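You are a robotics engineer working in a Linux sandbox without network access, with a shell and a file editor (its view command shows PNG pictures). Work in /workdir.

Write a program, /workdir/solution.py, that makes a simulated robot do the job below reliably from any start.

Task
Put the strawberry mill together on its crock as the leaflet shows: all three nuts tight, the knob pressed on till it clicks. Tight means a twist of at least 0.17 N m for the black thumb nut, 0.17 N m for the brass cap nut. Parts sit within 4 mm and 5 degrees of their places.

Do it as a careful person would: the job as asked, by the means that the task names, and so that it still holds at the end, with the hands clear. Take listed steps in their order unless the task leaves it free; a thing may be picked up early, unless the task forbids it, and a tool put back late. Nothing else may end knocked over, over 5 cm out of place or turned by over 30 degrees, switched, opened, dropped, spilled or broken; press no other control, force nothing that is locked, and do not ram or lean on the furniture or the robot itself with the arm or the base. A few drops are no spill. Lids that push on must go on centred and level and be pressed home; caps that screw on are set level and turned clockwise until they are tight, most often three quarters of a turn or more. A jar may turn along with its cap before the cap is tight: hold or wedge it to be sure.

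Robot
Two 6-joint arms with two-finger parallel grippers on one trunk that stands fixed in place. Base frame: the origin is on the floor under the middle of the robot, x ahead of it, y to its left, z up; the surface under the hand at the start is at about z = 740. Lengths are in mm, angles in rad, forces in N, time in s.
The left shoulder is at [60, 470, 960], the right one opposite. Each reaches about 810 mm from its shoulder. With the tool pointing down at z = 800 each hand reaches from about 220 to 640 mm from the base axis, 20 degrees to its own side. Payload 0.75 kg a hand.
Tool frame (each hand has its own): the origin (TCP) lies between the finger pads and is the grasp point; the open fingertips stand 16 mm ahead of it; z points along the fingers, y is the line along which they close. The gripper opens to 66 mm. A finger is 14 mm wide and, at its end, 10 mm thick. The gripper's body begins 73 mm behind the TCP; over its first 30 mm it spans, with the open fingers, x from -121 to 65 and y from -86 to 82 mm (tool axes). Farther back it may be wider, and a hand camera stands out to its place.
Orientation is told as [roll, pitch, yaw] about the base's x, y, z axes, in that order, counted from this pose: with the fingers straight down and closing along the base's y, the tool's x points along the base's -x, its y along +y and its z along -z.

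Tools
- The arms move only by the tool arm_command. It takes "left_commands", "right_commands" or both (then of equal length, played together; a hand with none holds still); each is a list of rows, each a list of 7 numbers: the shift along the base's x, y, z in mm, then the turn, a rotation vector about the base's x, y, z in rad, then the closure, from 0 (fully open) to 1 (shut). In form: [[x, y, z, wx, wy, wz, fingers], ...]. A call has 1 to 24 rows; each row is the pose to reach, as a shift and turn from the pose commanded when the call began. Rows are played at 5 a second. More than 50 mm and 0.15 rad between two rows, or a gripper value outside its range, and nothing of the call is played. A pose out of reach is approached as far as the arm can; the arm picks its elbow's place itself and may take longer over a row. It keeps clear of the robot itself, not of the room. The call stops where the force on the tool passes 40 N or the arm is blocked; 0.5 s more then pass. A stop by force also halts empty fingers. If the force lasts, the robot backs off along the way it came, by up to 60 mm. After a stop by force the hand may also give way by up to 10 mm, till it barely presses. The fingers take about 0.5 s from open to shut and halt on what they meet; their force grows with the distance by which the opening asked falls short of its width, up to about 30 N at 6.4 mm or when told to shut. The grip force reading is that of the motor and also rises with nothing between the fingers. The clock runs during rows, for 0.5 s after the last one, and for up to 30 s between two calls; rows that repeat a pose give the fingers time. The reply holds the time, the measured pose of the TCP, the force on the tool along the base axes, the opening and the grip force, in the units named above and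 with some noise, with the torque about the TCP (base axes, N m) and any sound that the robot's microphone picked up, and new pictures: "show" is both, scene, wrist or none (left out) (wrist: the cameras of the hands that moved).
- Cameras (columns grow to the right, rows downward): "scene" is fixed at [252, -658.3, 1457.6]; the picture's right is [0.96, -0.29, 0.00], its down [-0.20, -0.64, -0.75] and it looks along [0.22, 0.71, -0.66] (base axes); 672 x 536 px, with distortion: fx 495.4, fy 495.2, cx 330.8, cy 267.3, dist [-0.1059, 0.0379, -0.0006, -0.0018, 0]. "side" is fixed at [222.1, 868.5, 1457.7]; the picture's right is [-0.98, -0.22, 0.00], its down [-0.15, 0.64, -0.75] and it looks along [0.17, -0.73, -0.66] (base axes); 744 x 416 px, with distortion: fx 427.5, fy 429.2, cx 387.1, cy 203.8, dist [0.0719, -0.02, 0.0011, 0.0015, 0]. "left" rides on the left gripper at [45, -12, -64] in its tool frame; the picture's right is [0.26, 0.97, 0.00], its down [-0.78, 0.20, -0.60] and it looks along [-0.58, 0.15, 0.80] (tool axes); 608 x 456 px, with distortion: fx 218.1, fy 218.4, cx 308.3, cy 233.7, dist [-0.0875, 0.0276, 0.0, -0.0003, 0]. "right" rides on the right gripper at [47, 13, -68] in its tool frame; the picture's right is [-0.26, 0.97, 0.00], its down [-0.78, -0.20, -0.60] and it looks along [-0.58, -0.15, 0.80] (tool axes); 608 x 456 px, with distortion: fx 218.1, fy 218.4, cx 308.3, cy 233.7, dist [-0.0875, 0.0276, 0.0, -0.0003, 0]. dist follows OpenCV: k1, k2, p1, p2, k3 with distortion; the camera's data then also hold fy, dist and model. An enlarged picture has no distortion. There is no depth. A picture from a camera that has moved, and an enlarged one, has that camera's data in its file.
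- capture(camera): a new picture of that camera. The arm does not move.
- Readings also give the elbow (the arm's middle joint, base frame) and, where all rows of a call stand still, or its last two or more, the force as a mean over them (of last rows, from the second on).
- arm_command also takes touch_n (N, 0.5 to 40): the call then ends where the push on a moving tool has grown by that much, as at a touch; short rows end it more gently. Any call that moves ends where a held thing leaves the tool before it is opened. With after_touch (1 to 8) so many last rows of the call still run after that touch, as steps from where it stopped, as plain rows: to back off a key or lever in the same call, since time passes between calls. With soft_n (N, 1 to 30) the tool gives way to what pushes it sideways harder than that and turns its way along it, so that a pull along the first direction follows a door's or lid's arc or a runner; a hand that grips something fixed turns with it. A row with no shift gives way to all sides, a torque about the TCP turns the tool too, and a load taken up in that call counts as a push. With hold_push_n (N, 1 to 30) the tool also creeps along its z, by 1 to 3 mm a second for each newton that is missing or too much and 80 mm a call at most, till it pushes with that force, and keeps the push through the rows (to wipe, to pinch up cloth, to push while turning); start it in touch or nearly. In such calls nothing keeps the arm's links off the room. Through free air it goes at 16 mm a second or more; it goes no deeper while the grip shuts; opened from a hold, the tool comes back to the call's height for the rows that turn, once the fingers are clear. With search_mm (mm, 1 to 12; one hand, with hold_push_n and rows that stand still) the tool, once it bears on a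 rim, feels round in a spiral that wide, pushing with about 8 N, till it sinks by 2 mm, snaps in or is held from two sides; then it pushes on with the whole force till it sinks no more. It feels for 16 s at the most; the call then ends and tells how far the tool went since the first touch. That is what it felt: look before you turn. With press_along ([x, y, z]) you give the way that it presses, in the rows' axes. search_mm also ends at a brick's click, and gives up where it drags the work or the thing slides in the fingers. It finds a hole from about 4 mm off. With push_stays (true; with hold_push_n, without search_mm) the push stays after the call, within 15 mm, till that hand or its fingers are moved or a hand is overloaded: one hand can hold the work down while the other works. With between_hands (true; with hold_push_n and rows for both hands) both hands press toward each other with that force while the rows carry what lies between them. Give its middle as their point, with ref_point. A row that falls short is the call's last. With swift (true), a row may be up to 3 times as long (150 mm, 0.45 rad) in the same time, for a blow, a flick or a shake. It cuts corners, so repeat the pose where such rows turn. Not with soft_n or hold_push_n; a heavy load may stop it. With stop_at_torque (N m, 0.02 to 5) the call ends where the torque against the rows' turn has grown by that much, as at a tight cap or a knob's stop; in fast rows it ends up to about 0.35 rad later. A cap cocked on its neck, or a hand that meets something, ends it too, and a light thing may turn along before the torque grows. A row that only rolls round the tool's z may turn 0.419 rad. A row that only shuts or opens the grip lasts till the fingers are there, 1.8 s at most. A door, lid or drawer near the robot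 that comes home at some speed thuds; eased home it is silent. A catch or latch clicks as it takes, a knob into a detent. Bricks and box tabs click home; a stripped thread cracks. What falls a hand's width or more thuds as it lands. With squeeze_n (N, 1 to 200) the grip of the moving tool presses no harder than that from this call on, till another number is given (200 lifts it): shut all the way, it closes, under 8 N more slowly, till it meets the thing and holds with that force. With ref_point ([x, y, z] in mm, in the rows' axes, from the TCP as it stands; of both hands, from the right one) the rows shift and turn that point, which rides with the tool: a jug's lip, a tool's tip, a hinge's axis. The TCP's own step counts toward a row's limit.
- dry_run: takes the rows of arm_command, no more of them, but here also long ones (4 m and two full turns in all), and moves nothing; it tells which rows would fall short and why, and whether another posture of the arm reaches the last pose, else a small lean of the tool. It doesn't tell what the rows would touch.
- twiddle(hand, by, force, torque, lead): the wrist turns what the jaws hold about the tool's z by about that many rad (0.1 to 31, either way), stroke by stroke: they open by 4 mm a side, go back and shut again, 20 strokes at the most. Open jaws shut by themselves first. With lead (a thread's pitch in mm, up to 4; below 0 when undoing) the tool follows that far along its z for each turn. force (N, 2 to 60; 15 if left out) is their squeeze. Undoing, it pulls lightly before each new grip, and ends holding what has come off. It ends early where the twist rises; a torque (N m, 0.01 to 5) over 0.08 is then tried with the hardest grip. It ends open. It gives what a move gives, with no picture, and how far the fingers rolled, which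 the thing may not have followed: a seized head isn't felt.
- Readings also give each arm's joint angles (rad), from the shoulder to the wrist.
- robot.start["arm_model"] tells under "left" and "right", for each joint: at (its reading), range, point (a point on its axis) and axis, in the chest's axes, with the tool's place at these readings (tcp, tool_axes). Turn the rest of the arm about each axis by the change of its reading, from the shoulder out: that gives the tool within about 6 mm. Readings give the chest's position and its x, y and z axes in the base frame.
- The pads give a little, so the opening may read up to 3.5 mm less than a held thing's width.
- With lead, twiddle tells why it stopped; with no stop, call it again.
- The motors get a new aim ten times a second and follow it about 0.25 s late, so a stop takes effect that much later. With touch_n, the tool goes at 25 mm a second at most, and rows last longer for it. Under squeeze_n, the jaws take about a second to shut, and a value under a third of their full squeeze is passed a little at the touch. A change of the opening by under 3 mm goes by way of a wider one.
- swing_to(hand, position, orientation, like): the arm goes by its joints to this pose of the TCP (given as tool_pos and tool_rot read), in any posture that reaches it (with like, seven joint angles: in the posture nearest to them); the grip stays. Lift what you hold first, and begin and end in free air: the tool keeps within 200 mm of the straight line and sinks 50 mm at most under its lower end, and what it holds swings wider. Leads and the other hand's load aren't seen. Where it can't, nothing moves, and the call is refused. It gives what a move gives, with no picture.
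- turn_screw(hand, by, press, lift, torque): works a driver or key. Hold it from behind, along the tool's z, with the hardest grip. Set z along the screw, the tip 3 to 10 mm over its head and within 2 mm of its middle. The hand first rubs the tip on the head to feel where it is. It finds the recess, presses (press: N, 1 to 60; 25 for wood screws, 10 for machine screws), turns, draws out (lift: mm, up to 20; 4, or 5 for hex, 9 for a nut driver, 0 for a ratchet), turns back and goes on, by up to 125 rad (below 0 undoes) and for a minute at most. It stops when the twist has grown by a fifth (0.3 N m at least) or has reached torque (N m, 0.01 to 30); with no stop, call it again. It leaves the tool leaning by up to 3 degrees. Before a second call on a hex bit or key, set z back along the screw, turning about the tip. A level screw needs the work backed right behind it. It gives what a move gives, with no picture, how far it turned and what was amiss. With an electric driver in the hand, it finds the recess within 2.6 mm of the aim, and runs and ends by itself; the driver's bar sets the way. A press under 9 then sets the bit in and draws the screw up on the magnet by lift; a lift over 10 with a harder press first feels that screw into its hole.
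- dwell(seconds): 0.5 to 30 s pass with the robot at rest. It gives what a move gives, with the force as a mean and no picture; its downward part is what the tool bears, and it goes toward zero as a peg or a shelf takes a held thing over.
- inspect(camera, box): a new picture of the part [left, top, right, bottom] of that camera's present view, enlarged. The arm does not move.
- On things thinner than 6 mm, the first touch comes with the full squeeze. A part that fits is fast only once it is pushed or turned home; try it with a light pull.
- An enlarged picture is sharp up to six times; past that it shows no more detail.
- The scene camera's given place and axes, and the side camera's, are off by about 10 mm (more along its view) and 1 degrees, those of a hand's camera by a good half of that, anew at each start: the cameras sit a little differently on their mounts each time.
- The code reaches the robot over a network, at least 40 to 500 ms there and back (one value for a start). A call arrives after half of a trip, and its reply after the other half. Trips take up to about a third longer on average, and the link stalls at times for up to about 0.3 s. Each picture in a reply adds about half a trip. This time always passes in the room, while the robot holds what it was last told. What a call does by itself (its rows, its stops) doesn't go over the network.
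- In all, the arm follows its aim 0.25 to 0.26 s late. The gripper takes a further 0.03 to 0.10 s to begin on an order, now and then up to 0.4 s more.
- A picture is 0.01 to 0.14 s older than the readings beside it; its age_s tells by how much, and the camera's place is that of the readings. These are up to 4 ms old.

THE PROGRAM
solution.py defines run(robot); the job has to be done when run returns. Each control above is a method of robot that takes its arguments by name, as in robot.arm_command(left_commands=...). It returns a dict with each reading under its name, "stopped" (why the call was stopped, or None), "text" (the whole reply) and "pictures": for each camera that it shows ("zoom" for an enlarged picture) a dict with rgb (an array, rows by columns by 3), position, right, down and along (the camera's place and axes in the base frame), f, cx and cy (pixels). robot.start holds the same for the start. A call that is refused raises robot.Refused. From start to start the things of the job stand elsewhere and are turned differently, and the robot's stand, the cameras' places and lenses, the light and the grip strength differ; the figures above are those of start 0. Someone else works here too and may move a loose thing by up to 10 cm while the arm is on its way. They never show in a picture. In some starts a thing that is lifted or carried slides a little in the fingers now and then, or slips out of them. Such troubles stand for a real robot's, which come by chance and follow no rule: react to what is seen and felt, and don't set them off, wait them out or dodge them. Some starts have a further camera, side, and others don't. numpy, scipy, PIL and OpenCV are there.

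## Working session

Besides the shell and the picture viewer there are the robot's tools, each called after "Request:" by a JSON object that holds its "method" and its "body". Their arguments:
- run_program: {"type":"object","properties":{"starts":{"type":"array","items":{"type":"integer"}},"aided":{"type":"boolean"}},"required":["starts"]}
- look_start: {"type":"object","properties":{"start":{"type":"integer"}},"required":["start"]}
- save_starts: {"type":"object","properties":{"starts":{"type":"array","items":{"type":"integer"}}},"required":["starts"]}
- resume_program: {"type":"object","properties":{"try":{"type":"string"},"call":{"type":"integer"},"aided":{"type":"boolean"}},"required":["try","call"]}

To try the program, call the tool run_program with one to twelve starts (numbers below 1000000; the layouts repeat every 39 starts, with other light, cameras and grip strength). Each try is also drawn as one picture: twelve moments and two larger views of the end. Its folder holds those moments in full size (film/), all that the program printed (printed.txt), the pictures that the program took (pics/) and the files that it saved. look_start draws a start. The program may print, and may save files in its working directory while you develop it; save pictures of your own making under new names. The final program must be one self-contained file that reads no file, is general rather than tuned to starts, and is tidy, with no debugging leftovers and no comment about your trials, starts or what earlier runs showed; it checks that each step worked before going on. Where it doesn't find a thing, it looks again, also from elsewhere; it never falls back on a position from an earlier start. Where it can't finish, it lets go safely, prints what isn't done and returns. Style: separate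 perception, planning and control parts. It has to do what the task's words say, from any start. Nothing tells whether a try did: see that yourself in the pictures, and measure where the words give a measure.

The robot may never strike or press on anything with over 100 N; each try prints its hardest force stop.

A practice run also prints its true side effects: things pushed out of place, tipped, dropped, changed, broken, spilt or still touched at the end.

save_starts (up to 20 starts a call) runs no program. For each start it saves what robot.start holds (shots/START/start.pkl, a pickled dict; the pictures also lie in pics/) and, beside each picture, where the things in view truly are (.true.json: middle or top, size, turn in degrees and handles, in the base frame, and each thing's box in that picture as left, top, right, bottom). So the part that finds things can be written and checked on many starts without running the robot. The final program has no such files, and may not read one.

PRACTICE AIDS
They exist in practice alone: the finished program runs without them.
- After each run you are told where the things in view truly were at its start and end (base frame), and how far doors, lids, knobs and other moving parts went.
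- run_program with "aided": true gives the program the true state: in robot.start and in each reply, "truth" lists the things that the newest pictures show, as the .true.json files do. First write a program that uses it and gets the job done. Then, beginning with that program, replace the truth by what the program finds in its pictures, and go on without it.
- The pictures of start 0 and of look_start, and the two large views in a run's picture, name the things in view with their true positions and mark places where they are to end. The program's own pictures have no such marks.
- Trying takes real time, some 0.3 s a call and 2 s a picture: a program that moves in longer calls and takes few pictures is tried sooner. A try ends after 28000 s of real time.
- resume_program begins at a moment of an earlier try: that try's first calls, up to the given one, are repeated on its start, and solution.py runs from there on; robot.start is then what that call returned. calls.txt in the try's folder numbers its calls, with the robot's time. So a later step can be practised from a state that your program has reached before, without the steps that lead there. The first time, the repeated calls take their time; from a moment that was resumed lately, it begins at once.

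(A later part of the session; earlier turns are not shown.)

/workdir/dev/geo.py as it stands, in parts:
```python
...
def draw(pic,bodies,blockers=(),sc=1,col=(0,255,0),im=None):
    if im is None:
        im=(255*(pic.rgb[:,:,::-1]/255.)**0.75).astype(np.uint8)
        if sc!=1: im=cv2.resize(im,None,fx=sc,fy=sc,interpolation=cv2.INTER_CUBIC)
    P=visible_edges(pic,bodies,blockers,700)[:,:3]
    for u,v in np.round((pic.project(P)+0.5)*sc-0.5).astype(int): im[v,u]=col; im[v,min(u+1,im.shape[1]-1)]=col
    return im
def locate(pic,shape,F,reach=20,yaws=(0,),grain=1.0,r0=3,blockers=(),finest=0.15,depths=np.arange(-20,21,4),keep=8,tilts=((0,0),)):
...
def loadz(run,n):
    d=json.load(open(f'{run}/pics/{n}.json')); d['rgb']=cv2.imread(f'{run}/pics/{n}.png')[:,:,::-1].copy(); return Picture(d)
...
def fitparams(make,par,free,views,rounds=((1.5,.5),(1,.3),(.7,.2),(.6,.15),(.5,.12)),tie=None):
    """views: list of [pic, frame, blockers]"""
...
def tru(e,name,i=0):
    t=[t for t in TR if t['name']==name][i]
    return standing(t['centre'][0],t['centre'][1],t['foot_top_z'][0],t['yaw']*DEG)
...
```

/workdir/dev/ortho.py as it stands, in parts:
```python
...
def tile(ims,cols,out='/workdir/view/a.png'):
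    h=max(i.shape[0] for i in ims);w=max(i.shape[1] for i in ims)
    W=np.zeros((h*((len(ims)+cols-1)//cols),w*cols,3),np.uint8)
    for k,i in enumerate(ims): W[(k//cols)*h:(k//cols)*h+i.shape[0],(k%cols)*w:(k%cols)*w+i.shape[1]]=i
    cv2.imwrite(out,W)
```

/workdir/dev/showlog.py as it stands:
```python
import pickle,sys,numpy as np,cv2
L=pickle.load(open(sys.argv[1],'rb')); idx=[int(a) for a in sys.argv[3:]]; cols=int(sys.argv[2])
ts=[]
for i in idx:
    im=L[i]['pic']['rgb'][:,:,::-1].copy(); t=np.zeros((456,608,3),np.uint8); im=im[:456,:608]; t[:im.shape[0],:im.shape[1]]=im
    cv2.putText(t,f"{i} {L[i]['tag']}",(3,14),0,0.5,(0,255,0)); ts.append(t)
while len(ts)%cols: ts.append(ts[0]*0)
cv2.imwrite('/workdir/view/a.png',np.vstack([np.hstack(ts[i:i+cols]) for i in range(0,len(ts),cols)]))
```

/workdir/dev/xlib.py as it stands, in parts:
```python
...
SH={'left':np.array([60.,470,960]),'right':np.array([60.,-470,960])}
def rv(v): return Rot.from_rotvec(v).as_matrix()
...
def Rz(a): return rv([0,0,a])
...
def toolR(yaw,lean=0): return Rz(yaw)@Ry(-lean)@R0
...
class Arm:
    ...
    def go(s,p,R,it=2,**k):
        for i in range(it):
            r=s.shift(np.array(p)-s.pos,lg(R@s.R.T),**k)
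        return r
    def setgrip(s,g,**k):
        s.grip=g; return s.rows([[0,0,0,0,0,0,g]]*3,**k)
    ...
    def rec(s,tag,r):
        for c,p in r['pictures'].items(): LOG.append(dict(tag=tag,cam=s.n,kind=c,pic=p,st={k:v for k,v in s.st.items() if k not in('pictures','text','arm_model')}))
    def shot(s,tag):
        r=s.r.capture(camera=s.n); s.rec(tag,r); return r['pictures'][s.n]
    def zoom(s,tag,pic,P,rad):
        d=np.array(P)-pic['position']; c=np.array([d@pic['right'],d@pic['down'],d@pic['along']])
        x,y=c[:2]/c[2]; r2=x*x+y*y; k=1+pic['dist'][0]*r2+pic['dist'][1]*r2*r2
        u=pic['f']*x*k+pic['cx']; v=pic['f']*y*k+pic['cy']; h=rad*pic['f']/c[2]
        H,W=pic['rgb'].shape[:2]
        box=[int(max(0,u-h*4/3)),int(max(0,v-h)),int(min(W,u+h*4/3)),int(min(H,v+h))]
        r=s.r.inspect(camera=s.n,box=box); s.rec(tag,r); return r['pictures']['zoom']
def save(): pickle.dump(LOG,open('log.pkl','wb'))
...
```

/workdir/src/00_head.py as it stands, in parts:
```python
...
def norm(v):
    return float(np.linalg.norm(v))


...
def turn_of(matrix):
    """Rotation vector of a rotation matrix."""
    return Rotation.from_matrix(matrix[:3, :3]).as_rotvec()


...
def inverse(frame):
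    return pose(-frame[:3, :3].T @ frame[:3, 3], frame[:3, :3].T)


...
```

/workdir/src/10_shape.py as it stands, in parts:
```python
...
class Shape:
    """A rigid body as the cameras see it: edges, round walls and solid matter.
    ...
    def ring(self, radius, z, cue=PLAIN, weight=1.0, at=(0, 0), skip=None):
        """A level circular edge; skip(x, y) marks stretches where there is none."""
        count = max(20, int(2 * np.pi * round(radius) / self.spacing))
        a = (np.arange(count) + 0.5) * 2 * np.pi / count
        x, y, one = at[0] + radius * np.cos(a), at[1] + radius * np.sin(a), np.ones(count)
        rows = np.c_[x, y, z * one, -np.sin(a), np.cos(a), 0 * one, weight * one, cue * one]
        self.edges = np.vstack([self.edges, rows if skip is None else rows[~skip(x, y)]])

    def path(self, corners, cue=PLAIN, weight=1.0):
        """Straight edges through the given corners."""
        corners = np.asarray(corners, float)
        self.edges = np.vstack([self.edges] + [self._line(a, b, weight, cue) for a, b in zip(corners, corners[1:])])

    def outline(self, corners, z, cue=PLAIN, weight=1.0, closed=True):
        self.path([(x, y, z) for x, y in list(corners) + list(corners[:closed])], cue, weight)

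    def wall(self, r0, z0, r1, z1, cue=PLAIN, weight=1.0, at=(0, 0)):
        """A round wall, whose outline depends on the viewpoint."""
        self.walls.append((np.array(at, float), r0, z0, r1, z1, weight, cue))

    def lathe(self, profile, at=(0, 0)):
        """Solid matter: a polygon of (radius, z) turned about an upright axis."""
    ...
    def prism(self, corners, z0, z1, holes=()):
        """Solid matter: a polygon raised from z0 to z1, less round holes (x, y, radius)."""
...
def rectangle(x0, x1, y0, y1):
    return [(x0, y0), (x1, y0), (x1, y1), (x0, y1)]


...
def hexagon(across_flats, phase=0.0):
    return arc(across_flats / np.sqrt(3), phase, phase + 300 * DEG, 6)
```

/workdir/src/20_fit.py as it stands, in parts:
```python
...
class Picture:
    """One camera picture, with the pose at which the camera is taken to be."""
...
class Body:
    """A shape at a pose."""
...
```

View /workdir/view/a.png

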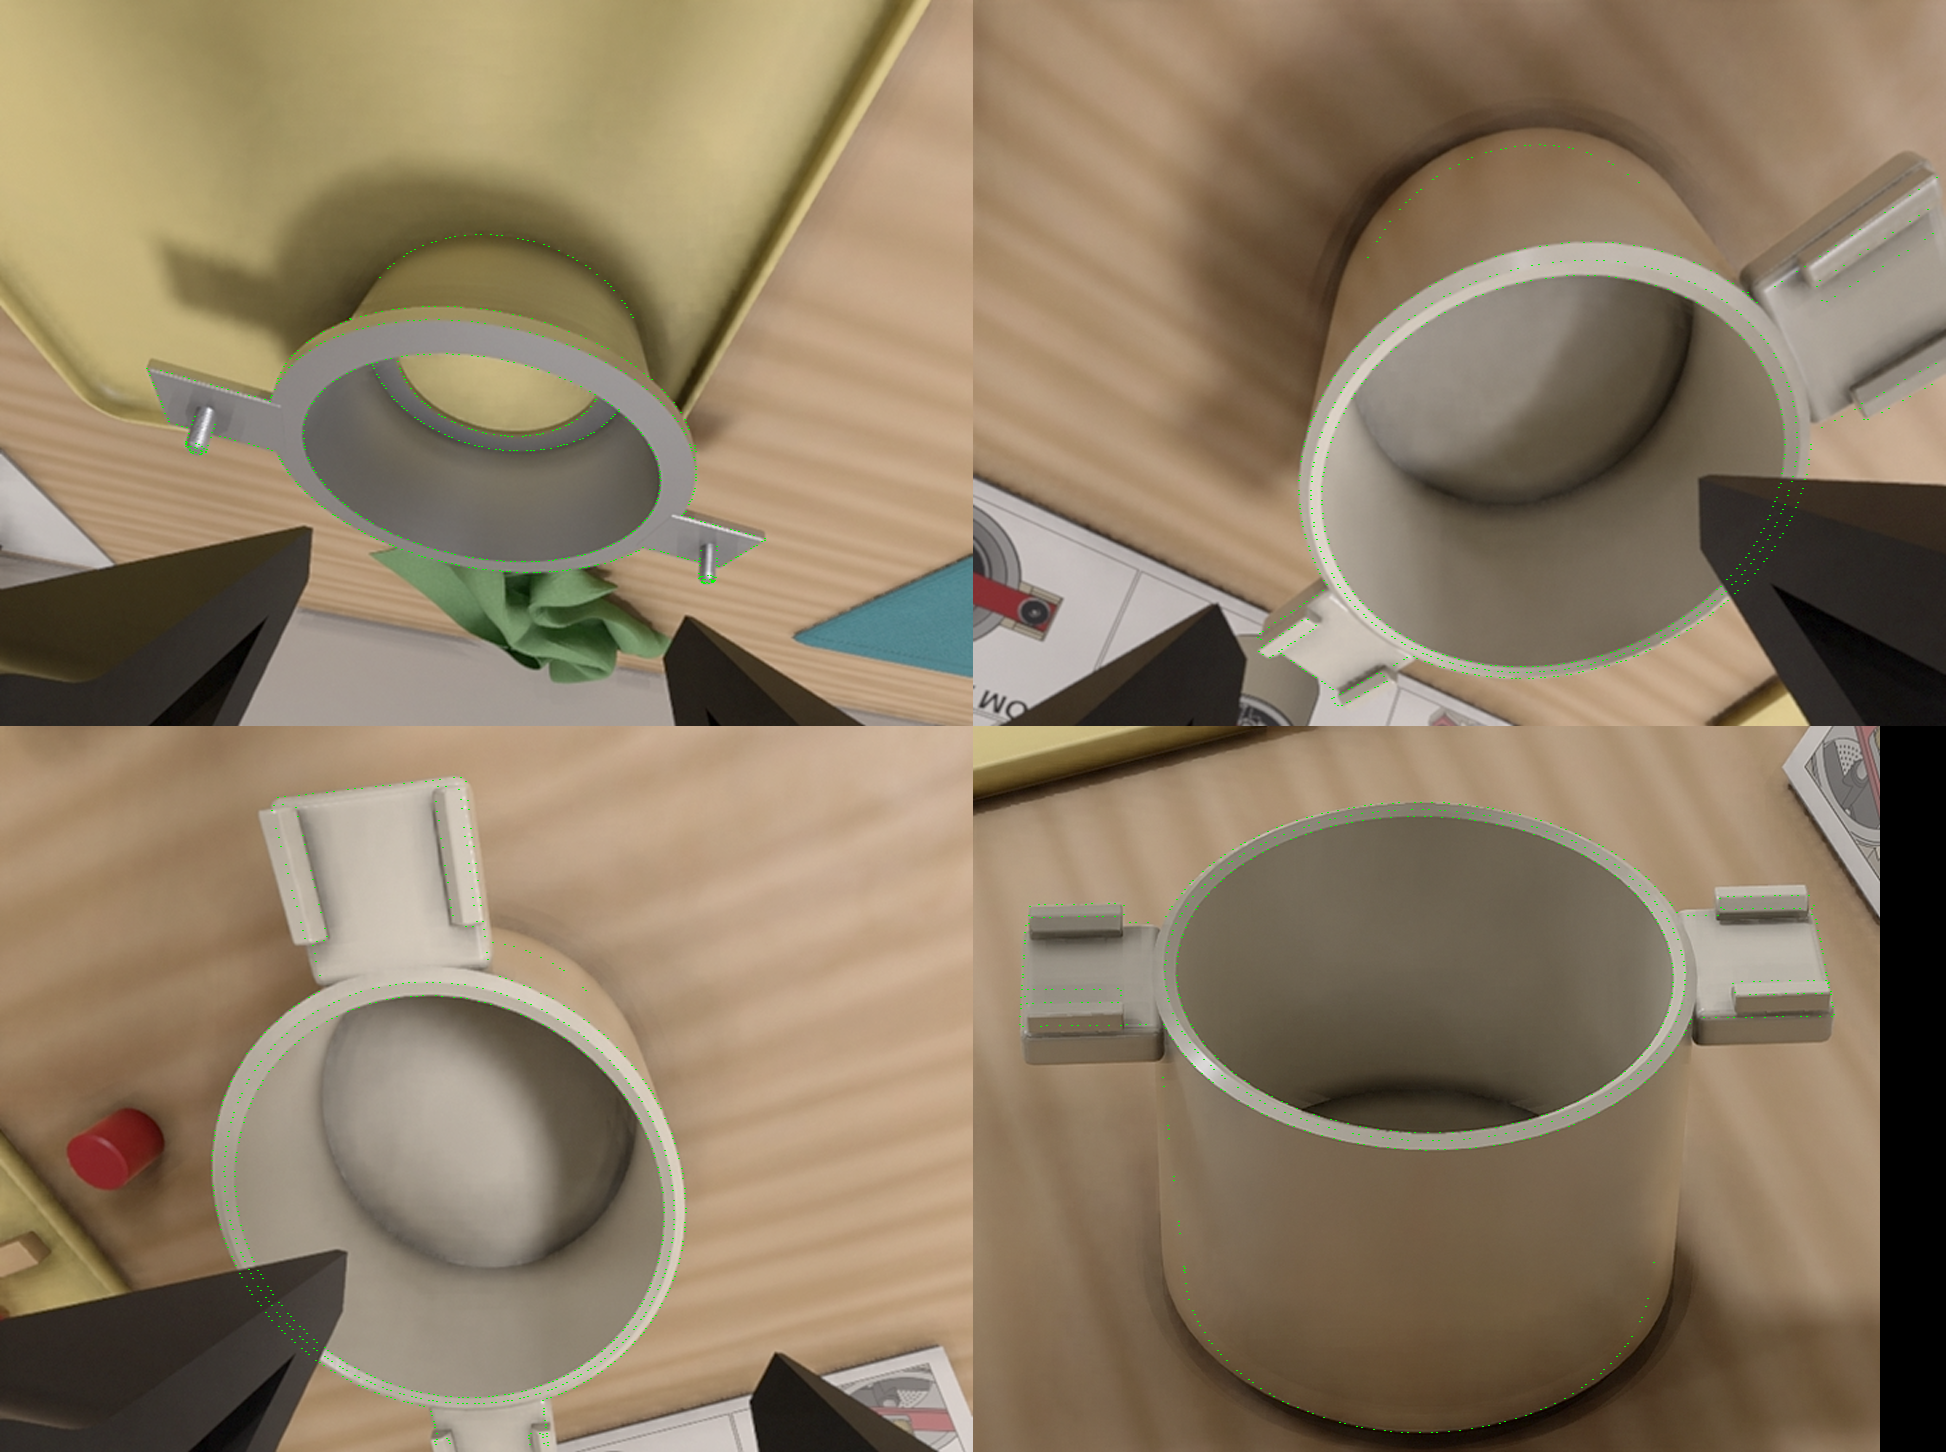

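```bash
cd /workdir; cat > dev/g3.py <<'E'
exec(open('/workdir/dev/geo.py').read())
L=pickle.load(open('runs/005_start0/log.pkl','rb'))
ims=[]
def do(make,p,fixed,name,idx,extra=(),yaws=(0,),i=0,rounds=((1.5,.5),(1,.3),(.7,.2),(.6,.15),(.4,.1)),show=(0,),grain=.7):
    pics=[Picture(L[k]['pic']) for k in idx]+list(extra)
    for rep in range(2):
        V=[]
        for pic in pics:
            s,F=locate(pic,make(p),tru(0,name,i),25,yaws,grain,1.5,finest=.1,depths=np.arange(-18,19,3)); V.append([pic,F,[]]); print(round(s,2),end=' ')
        fitparams(make,p,[k for k in p if k not in fixed],V,rounds=rounds)
    for pic,F,_ in V: print('   ',np.round(F[:3,3]-tru(0,name,i)[:3,3],1),np.round(turn_of(F@inverse(tru(0,name,i)))/DEG,1))
    for k in show: ims.append(draw(V[k][0],[Body(make(p),V[k][1])])[:456,:608])
    return V
def drum(p,top,side,hole=False):
    s=Shape(.5); R,H,c=p['R'],p['H'],p['c']
    s.ring(R-c,H,top); s.ring(R,H-p['cz'],side,.6); s.wall(R,0,R,H-c,side); s.ring(R,p['b'],side,.5)
    if hole: s.ring(p['rh'],H,DARK*0)
    s.lathe([(0,0),(R,0),(R,H-p['cz']),(R-c,H),(0,H)]); return s
print('nut');do(lambda p:drum(p,COOL,PLAIN,True),dict(R=12.5,H=14,c=.5,cz=.5,b=.5,rh=3.2),['R','H'],'black thumb nut',[11,13],show=(1,))
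print('cap');do(lambda p:drum(p,PLAIN,PLAIN),dict(R=11.5,H=17,c=1.3,cz=1.3,b=.5),['R','H'],'brass cap nut',[15,17])
print('knob');do(lambda p:drum(p,PLAIN,PLAIN),dict(R=11,H=34,c=1.3,cz=1.3,b=.5),['R','H','b'],'red crank knob',[19])
def sieve(p):
    s=Shape(.8); s.ring(44,p['t'],COOL); s.ring(44,0,weight=.3); s.rod(44,0,p['t']); s.pin(p['r'],p['t'],p['h'],p['c']); return s
print('sieve');do(sieve,dict(t=3,r=5,h=21,c=1.5),['t'],'sieve disc',[29,31],show=(1,))
def bar(p):
    s=Shape(1.); s.outline(rectangle(-100,100,-p['w'],p['w']),6,RED); s.outline(rectangle(-100,100,-p['w'],p['w']),0,RED,.5)
    s.ring(p['r'],6,-RED); [s.ring(p['r2'],6,-RED,at=(k*p['x'],0)) for k in(1,-1)]; s.prism(rectangle(-100,100,-13,13),0,6); return s
print('bar');do(bar,dict(w=13,r=6.5,r2=3.5,x=86),[],'red bridge bar',[0,1,2,3],yaws=np.arange(-6,7,1.5)*DEG,show=(3,),grain=1)
def paddle(p):
    s=Shape(.7)
    s.ring(p['rh'],p['hh']); s.wall(p['rh'],6,p['rh'],p['hh'],weight=.5); s.rod(p['rh'],0,p['hh'])
    s.wall(p['rs'],p['hh'],p['rs'],p['hs']); s.ring(p['rs'],p['hs'],weight=.5); s.rod(p['rs'],0,p['hs'])
    s.outline(hexagon(p['af'],p['ph']/20),p['hx']); s.prism(hexagon(p['af'],p['ph']/20),p['hs']-1,p['hx'])
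    for x,y in hexagon(p['af'],p['ph']/20): s.path([(x,y,p['hs']),(x,y,p['hx'])])
    s.pin(p['rt'],p['hx'],p['H'],p['c'])
    for k in(0,np.pi):
        a=np.linspace(p['a0']/40,p['a1']/40,13)+k; t=np.linspace(0,1,13); z=p['z0']+np.maximum(0,(t-p['t0']/20)/(1-p['t0']/20))*(p['z1']-p['z0'])
        P=np.c_[42*np.cos(a),42*np.sin(a),z]
        s.path([P[0]*[.25,.25,1],*P,P[-1]*[.25,.25,1]],DARK)
    return s
print('paddle');V=do(paddle,dict(rh=10,hh=22,rs=6,hs=51,af=10,ph=0,hx=59,rt=3,H=67,c=.8,a0=0,a1=2.15*40,z0=3,z1=14,t0=8),['a0','z0'],'mill paddle',[25,27],extra=[loadz('runs/004_start0','007_zoom')],yaws=np.arange(0,180,4)*DEG,show=(0,1,2),rounds=((3,1),(2,.7),(1.5,.5),(1,.3),(.7,.2),(.5,.12)),grain=1.2)
def crank(p):
    s=Shape(.6); w=p['w']; X=p['X']; c=p['c']
    o=[(p['x0']+c,-w),(X-p['d'],-w),(X-p['d']*.3,-w+p['d']*.3),(X,-w+p['d']),(X,w-p['d']),(X-p['d']*.3,w-p['d']*.3),(X-p['d'],w),(p['x0']+c,w),(p['x0']+c*.3,w-c*.3),(p['x0'],w-c),(p['x0'],-w+c),(p['x0']+c*.3,-w+c*.3)]
    o=[(x,y*(1+(p['w2']/w-1)*(x-p['x0'])/(X-p['x0']))) for x,y in o]
    s.outline(o,p['t'],COOL); s.outline(o,0,weight=.3); s.prism(o,0,p['t'])
    s.outline([(x+p['hx'],y) for x,y in hexagon(p['af'],p['ph']/20)],p['t'])
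    s.pin(p['r'],p['t'],p['H'],p['pc'],1,(p['px'],0)); return s
print('crank');do(crank,dict(w=12,w2=10,X=37.5,x0=-37.5,c=6,d=8,t=8,hx=-25,af=11,ph=0,r=4,H=26,pc=1.2,px=27),['X','x0'],'mill crank',[5,7,9],extra=[loadz('runs/004_start0','008_zoom')],yaws=np.arange(-6,7,2)*DEG,show=(0,2,3))
tile(ims,4)
E
time python3 dev/g3.py
```

```text
nut
0.66 0.65 {'c': (0.38, 0.01), 'cz': (0.94, 0.03), 'b': (0.51, 0.06), 'rh': (3.31, 0.01)}
0.75 0.69 {'c': (0.38, 0.01), 'cz': (0.94, 0.03), 'b': (0.52, 0.06), 'rh': (3.31, 0.01)}
    [-10.7  12.1   1.4] [5.1 0.6 1.6]
    [1.3 1.7 5.4] [ 3.9  1.5 -0.1]
cap
0.61 0.64 {'c': (1.12, 0.01), 'cz': (1.3, 0.02), 'b': (-0.02, 0.04)}
0.72 0.73 {'c': (1.12, 0.01), 'cz': (1.3, 0.02), 'b': (-0.03, 0.04)}
    [-0.2  3.3  6.1] [4.2 2.  0.5]
    [-12.   11.2   1.7] [3.5 0.9 0. ]
knob
0.59 {'c': (1.14, 0.02), 'cz': (1.21, 0.05)}
0.68 {'c': (1.13, 0.01), 'cz': (1.21, 0.05)}
    [-7.9 14.5  3.7] [4.9 1.4 4.8]
sieve
0.81 0.69 {'r': (5.79, 0.03), 'h': (20.53, 0.11), 'c': (2.6, 0.07)}
0.81 0.74 {'r': (5.8, 0.03), 'h': (20.52, 0.12), 'c': (2.61, 0.07)}
    [15.7  0.2 -9.7] [-0.7 -1.8 -0.4]
    [16.8  4.4  2.5] [-0.9 -1.9  0.8]
bar
0.81 0.81 0.75 0.73 {'w': (12.95, 0.01), 'r': (6.28, 0.03), 'r2': (3.51, 0.05), 'x': (86.46, 0.07)}
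0.82 0.82 0.77 0.74 {'w': (12.95, 0.01), 'r': (6.29, 0.03), 'r2': (3.5, 0.05), 'x': (86.46, 0.08)}
    [-8.3 17.4  1.4] [ 3.4  1.6 -5.3]
    [-8.5 17.8  1.4] [ 3.5  1.1 -5.3]
    [-11.3  11.8  -0.7] [ 6.3  0.8 -5.3]
    [-11.4  11.9  -0.3] [ 6.6  0.7 -5.3]
paddle
0.5 0.35 0.27 {'rh': (10.31, 0.02), 'hh': (24.5, 0.07), 'rs': (5.98, 0.01), 'hs': (52.85, 0.11), 'af': (9.41, 0.05), 'ph': (-9.63, 0.15), 'hx': (60.73, 0.11), 'rt': (2.82, 0.03), 'H': (67.7, 0.12), 'c': (0.06, 0.07), 'a1': (84.09, 0.04), 'z1': (19.08, 0.06), 't0': (1.26, 0.09)}
0.65 0.56 0.46 {'rh': (10.33, 0.02), 'hh': (24.66, 0.08), 'rs': (6.0, 0.01), 'hs': (53.2, 0.11), 'af': (9.44, 0.04), 'ph': (-10.36, 0.15), 'hx': (61.08, 0.11), 'rt': (2.85, 0.03), 'H': (68.86, 0.11), 'c': (0.89, 0.05), 'a1': (84.16, 0.04), 'z1': (19.21, 0.07), 't0': (0.2, 0.09)}
    [  7.6 -21.7 -13.7] [-2.6 -0.6  0.8]
    [ 12.8 -22.3  -0.1] [-3.6 -1.3  0.7]
    [-20.8 -26.1   0.6] [0.  0.4 0.7]
crank
0.48 0.47 0.48 0.45 {'w': (12.07, 0.02), 'w2': (10.22, 0.02), 'c': (5.15, 0.12), 'd': (7.94, 0.1), 't': (8.21, 0.07), 'hx': (-25.54, 0.06), 'af': (10.67, 0.07), 'ph': (10.33, 0.27), 'r': (4.57, 0.02), 'H': (27.68, 0.24), 'pc': (1.59, 0.03), 'px': (26.62, 0.06)}
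0.53 0.52 0.53 0.44 {'w': (12.05, 0.02), 'w2': (10.23, 0.02), 'c': (5.0, 0.12), 'd': (7.81, 0.11), 't': (8.17, 0.07), 'hx': (-25.79, 0.06), 'af': (10.4, 0.06), 'ph': (10.51, 0.25), 'r': (4.57, 0.02), 'H': (28.23, 0.25), 'pc': (1.6, 0.04), 'px': (26.28, 0.09)}
    [ -1.5  10.1 -18. ] [ 3.9 -1.  -5.9]
    [  5.8   4.5 -16.5] [ 3.9 -0.6 -6.2]
    [10.9  8.  -4. ] [ 4.7 -0.7 -6.5]
    [-11.   -3.4 -27.9] [4.7 5.8 2.1]
real	1m15.229s
user	1m32.934s
sys	0m0.752s
```

View /workdir/view/a.png

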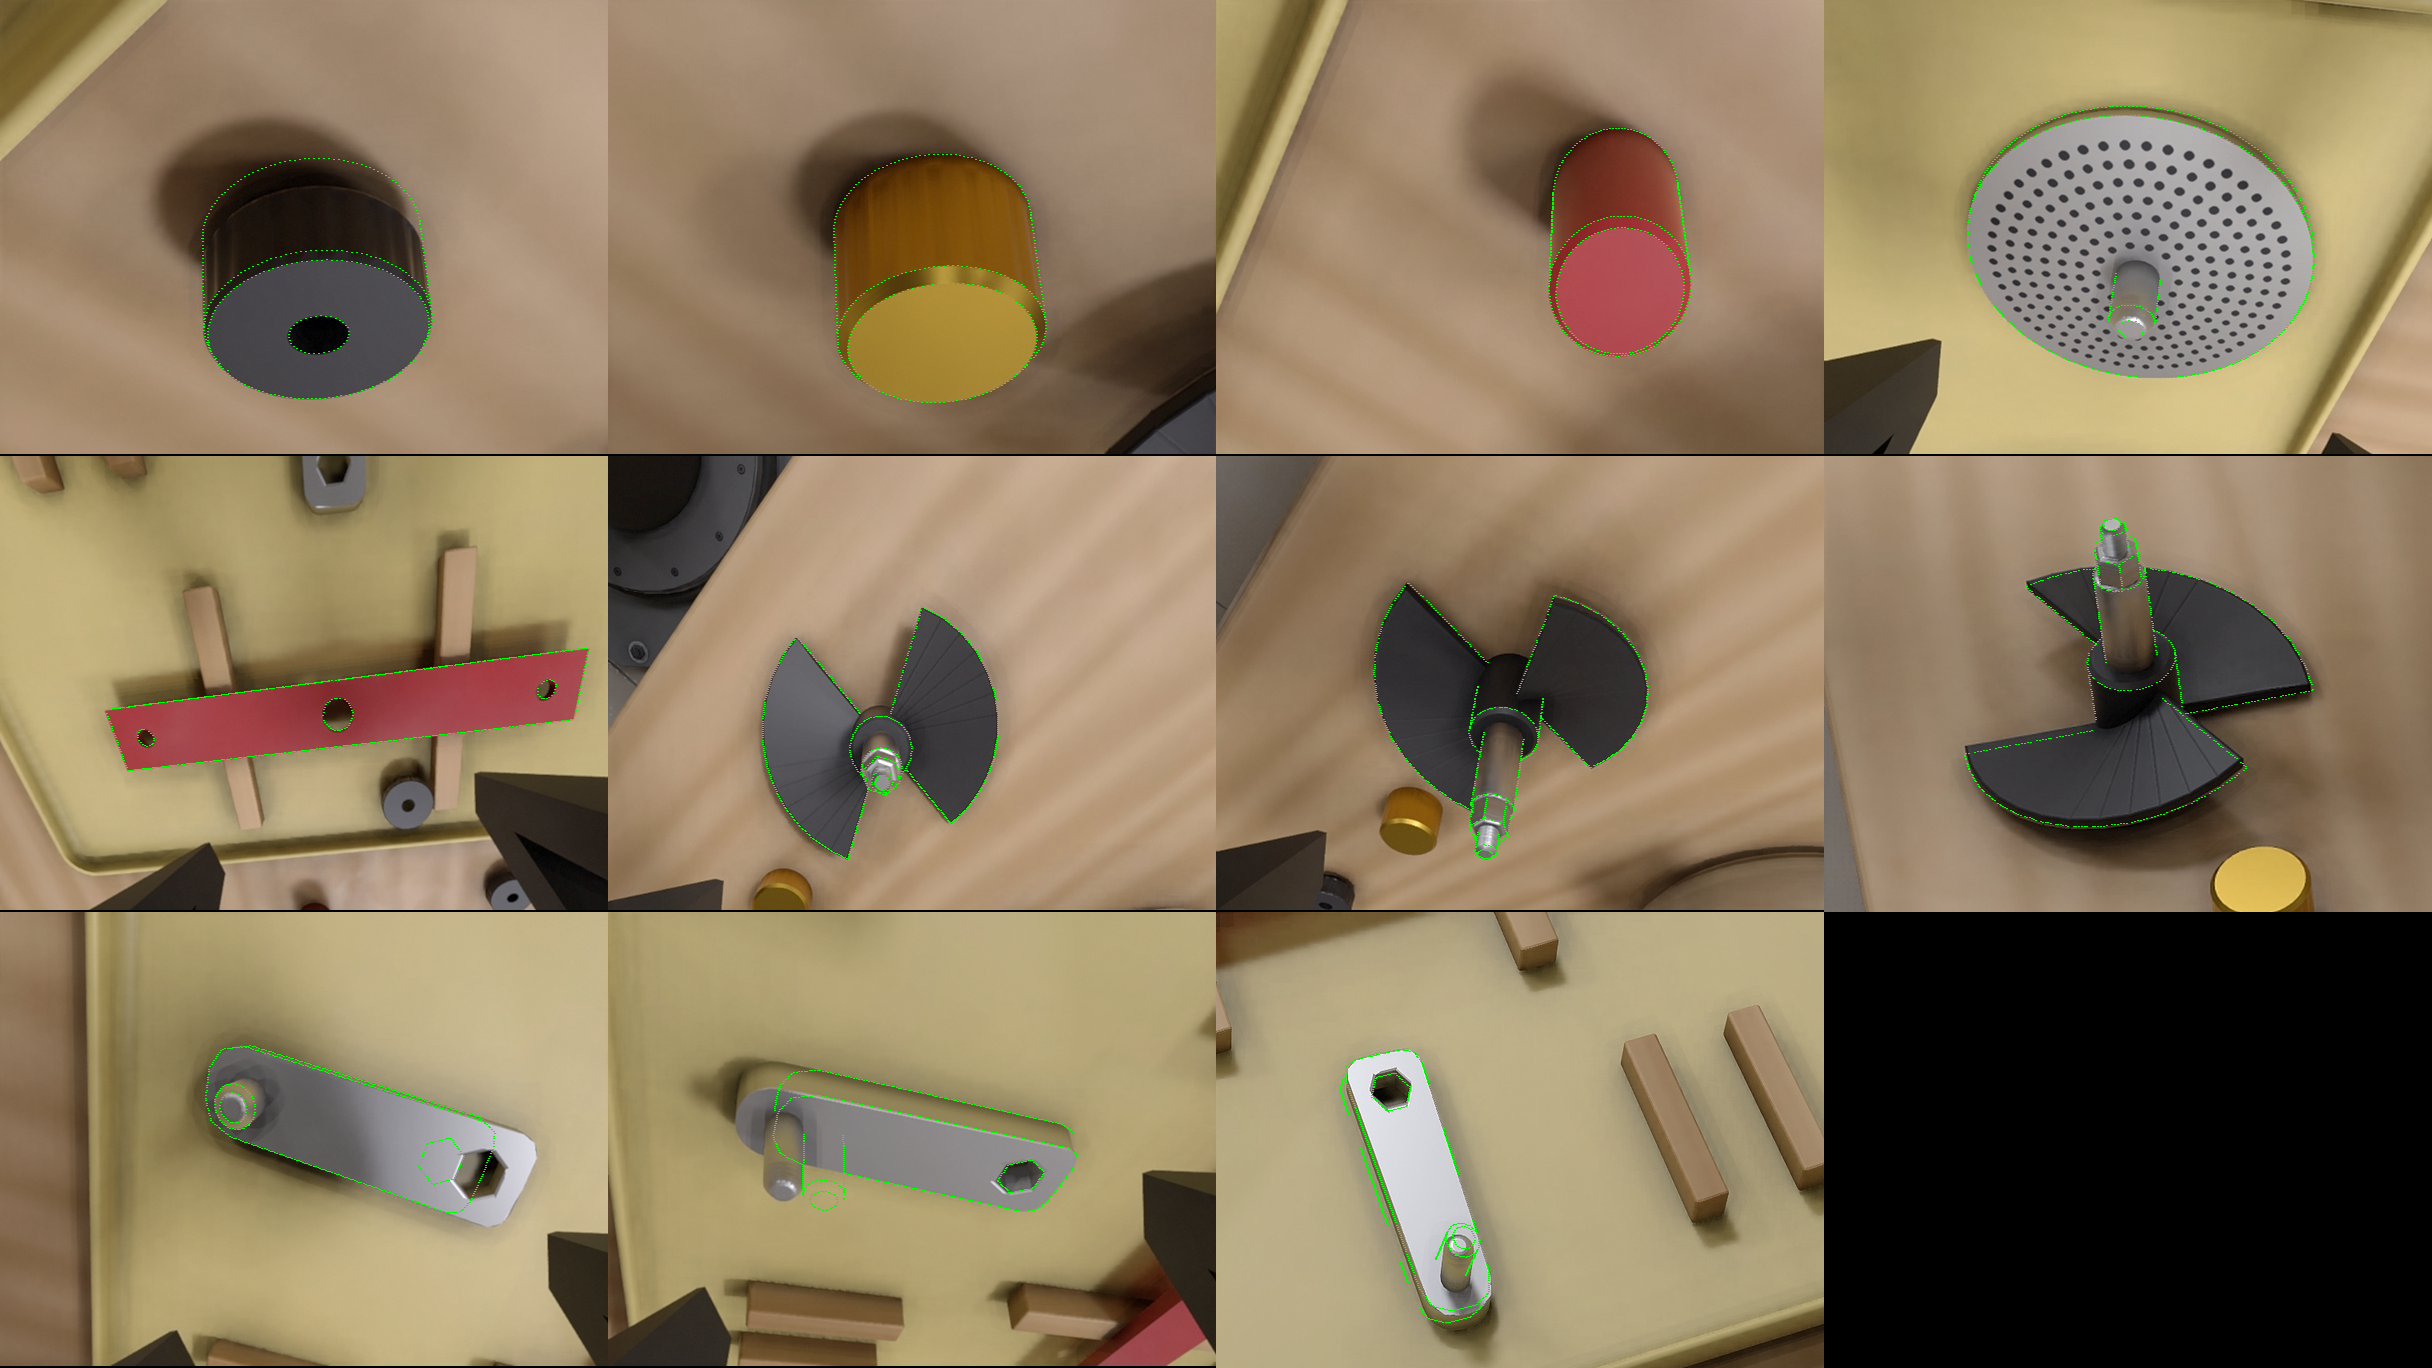

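```bash
cd /workdir; cat > dev/x2.py <<'E'
def run(robot):
    st=dict(robot.start); T=st['truth']
    L=Arm(robot,'left',st); A=Arm(robot,'right',st)
    def c(n,i=0): return np.array([t for t in T if t['name']==n][i]['centre'])
    rng=np.random.default_rng(1)
    L.go([330,400,1000],toolR(0),it=1)
    for A,name in((A,'red bridge bar'),(L,'mill hopper')):
        P=c(name); k=0
        while k<(30 if A is not L else 20):
            az=A.az(P); lean=rng.uniform(-0.15,0.6); dy=rng.uniform(-2.4,2.4)*(k%2)
            R=rv(rng.normal(size=3)*0.15)@toolR(az,lean)@Rz(dy)
            p=P-R@np.array([rng.uniform(25,60),rng.uniform(-40,40),rng.uniform(130,220)])
            w=p-200*R[:,2]
            if np.linalg.norm(w-SH[A.n])>590 or p[2]<P[2]+115 or np.hypot(*(w-SH[A.n])[:2])<230 or abs(p[1])<110: continue
            # go by way of the unrolled pose
            if abs(dy)>0.1 or k%2==0:
                mid=A.R@Rz(-A.roll/1.0) if hasattr(A,'roll') else A.R
                A.go(A.pos,mid,it=1)
            A.go(p,R,it=1); A.roll=dy
            A.shot('cal'); k+=1
        A.go(A.pos,A.R@Rz(-A.roll),it=1)
        A.go([330,np.sign(P[1])*300,980],toolR(A.az([330,np.sign(P[1])*300,0])),it=1)
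        for g in(0,0.5,0.85,1):
            A.setgrip(g); A.shot('fing'); r=robot.inspect(camera=A.n,box=[200,130,420,295]); A.rec('fing',r)
        A.setgrip(0)
    def view(A,P,dist,rad,dy=0,lean=0,off=22,tag=''):
        R=toolR(A.az(P)+dy,lean); p=P-R@np.array([off,0,dist])
        A.go(p,R)
        pic=A.shot(tag); A.zoom(tag,pic,P,rad)
    A=Arm(robot,'right',st)
    view(A,c('mill crank'),70,48,off=45,tag='crank')
    view(A,c('mill crank'),60,48,dy=-1.5,off=10,tag='crank')
    view(A,c('black thumb nut'),70,30,lean=0.8,off=0,tag='nut')
    A.go([330,-300,980],toolR(0.5),it=1)
    ear=c('stoneware crock')+np.array([-86*np.cos(np.radians(15)),86*np.sin(np.radians(15)),50])
    view(L,ear,70,40,lean=0.2,off=20,tag='ear')
    view(L,ear,80,40,lean=0.9,off=0,dy=0.5,tag='ear')
    view(L,c('mill paddle')+[0,0,20],70,30,lean=0.7,off=0,tag='shaft')
    view(L,c('mill paddle')+[0,0,20],45,30,lean=0.,off=20,tag='shaft')
    save()
E
cat dev/xlib.py dev/x2.py > solution.py
```

```text
(no output)
```

Request:
{"method": "run_program", "body": {"starts": [0], "aided": true}}

```text
start 0: the program ran to its end; ended at 342 s after 210 calls; force stops 0; side effects: none; picture: runs/006_start0/film.png
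truly, at the start (base frame, mm): stoneware crock middle [507.0, 45.0, 795.0], turned 165.0 degrees; mill hopper middle [552.0, 467.0, 775.0], turned -95.0 degrees; sieve disc middle [369.0, 451.0, 754.0], turned 96.0 degrees; mill paddle middle [322.0, 53.0, 773.0], turned -3.0 degrees; red bridge bar middle [434.0, -213.0, 759.0], turned -1.0 degrees; mill crank middle [425.0, -318.0, 757.0], turned -93.0 degrees; black thumb nut middle [344.0, -103.0, 747.0], turned -62.0 degrees; black thumb nut middle [404.0, -167.0, 751.0], turned 153.0 degrees; brass cap nut middle [337.0, -21.0, 748.0], turned 6.0 degrees; red crank knob middle [462.0, -93.0, 757.0], turned -96.0 degrees; yellow hopper tray middle [459.0, 405.0, 749.0], turned -84.0 degrees; yellow crank tray middle [433.0, -263.0, 748.0], turned -91.0 degrees
truly, at the end (base frame, mm): stoneware crock middle [507.0, 45.0, 795.0], turned 165.0 degrees; mill hopper middle [552.0, 467.0, 775.0], turned -95.0 degrees; sieve disc middle [369.0, 451.0, 754.0], turned 96.0 degrees; mill paddle middle [322.0, 53.0, 773.0], turned -3.0 degrees; red bridge bar middle [434.0, -213.0, 759.0], turned -1.0 degrees; mill crank middle [425.0, -318.0, 757.0], turned -93.0 degrees; black thumb nut middle [344.0, -103.0, 747.0], turned -62.0 degrees; black thumb nut middle [404.0, -167.0, 751.0], turned 153.0 degrees; brass cap nut middle [337.0, -21.0, 748.0], turned 6.0 degrees; red crank knob middle [462.0, -93.0, 757.0], turned -96.0 degrees; yellow crank tray middle [433.0, -263.0, 748.0], turned -91.0 degrees; yellow hopper tray middle [459.0, 405.0, 749.0], turned -84.0 degrees
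```

```bash
cd /workdir; python3 - <<'E'
import pickle
L=pickle.load(open('/workdir/runs/006_start0/log.pkl','rb'))
print([(i,e['tag'],e['cam'][0],e['kind'][0],e['st'][e['cam']+'_finger_gap']) for i,e in enumerate(L) if e['tag']!='cal' and e['kind']=='zoom'])
E
python3 dev/showlog.py runs/006_start0/log.pkl 4 30 31 35 36 67 69 71 73 75 77 79 63
```

```text
[(31, 'fing', 'r', 'z', 66.4), (33, 'fing', 'r', 'z', 33.0), (35, 'fing', 'r', 'z', 9.9), (37, 'fing', 'r', 'z', 0.2), (59, 'fing', 'l', 'z', 65.7), (61, 'fing', 'l', 'z', 32.9), (63, 'fing', 'l', 'z', 9.6), (65, 'fing', 'l', 'z', 0.1), (67, 'crank', 'r', 'z', 66.2), (69, 'crank', 'r', 'z', 66.2), (71, 'nut', 'r', 'z', 66.2), (73, 'ear', 'l', 'z', 65.7), (75, 'ear', 'l', 'z', 65.7), (77, 'shaft', 'l', 'z', 65.7), (79, 'shaft', 'l', 'z', 65.7)]
```

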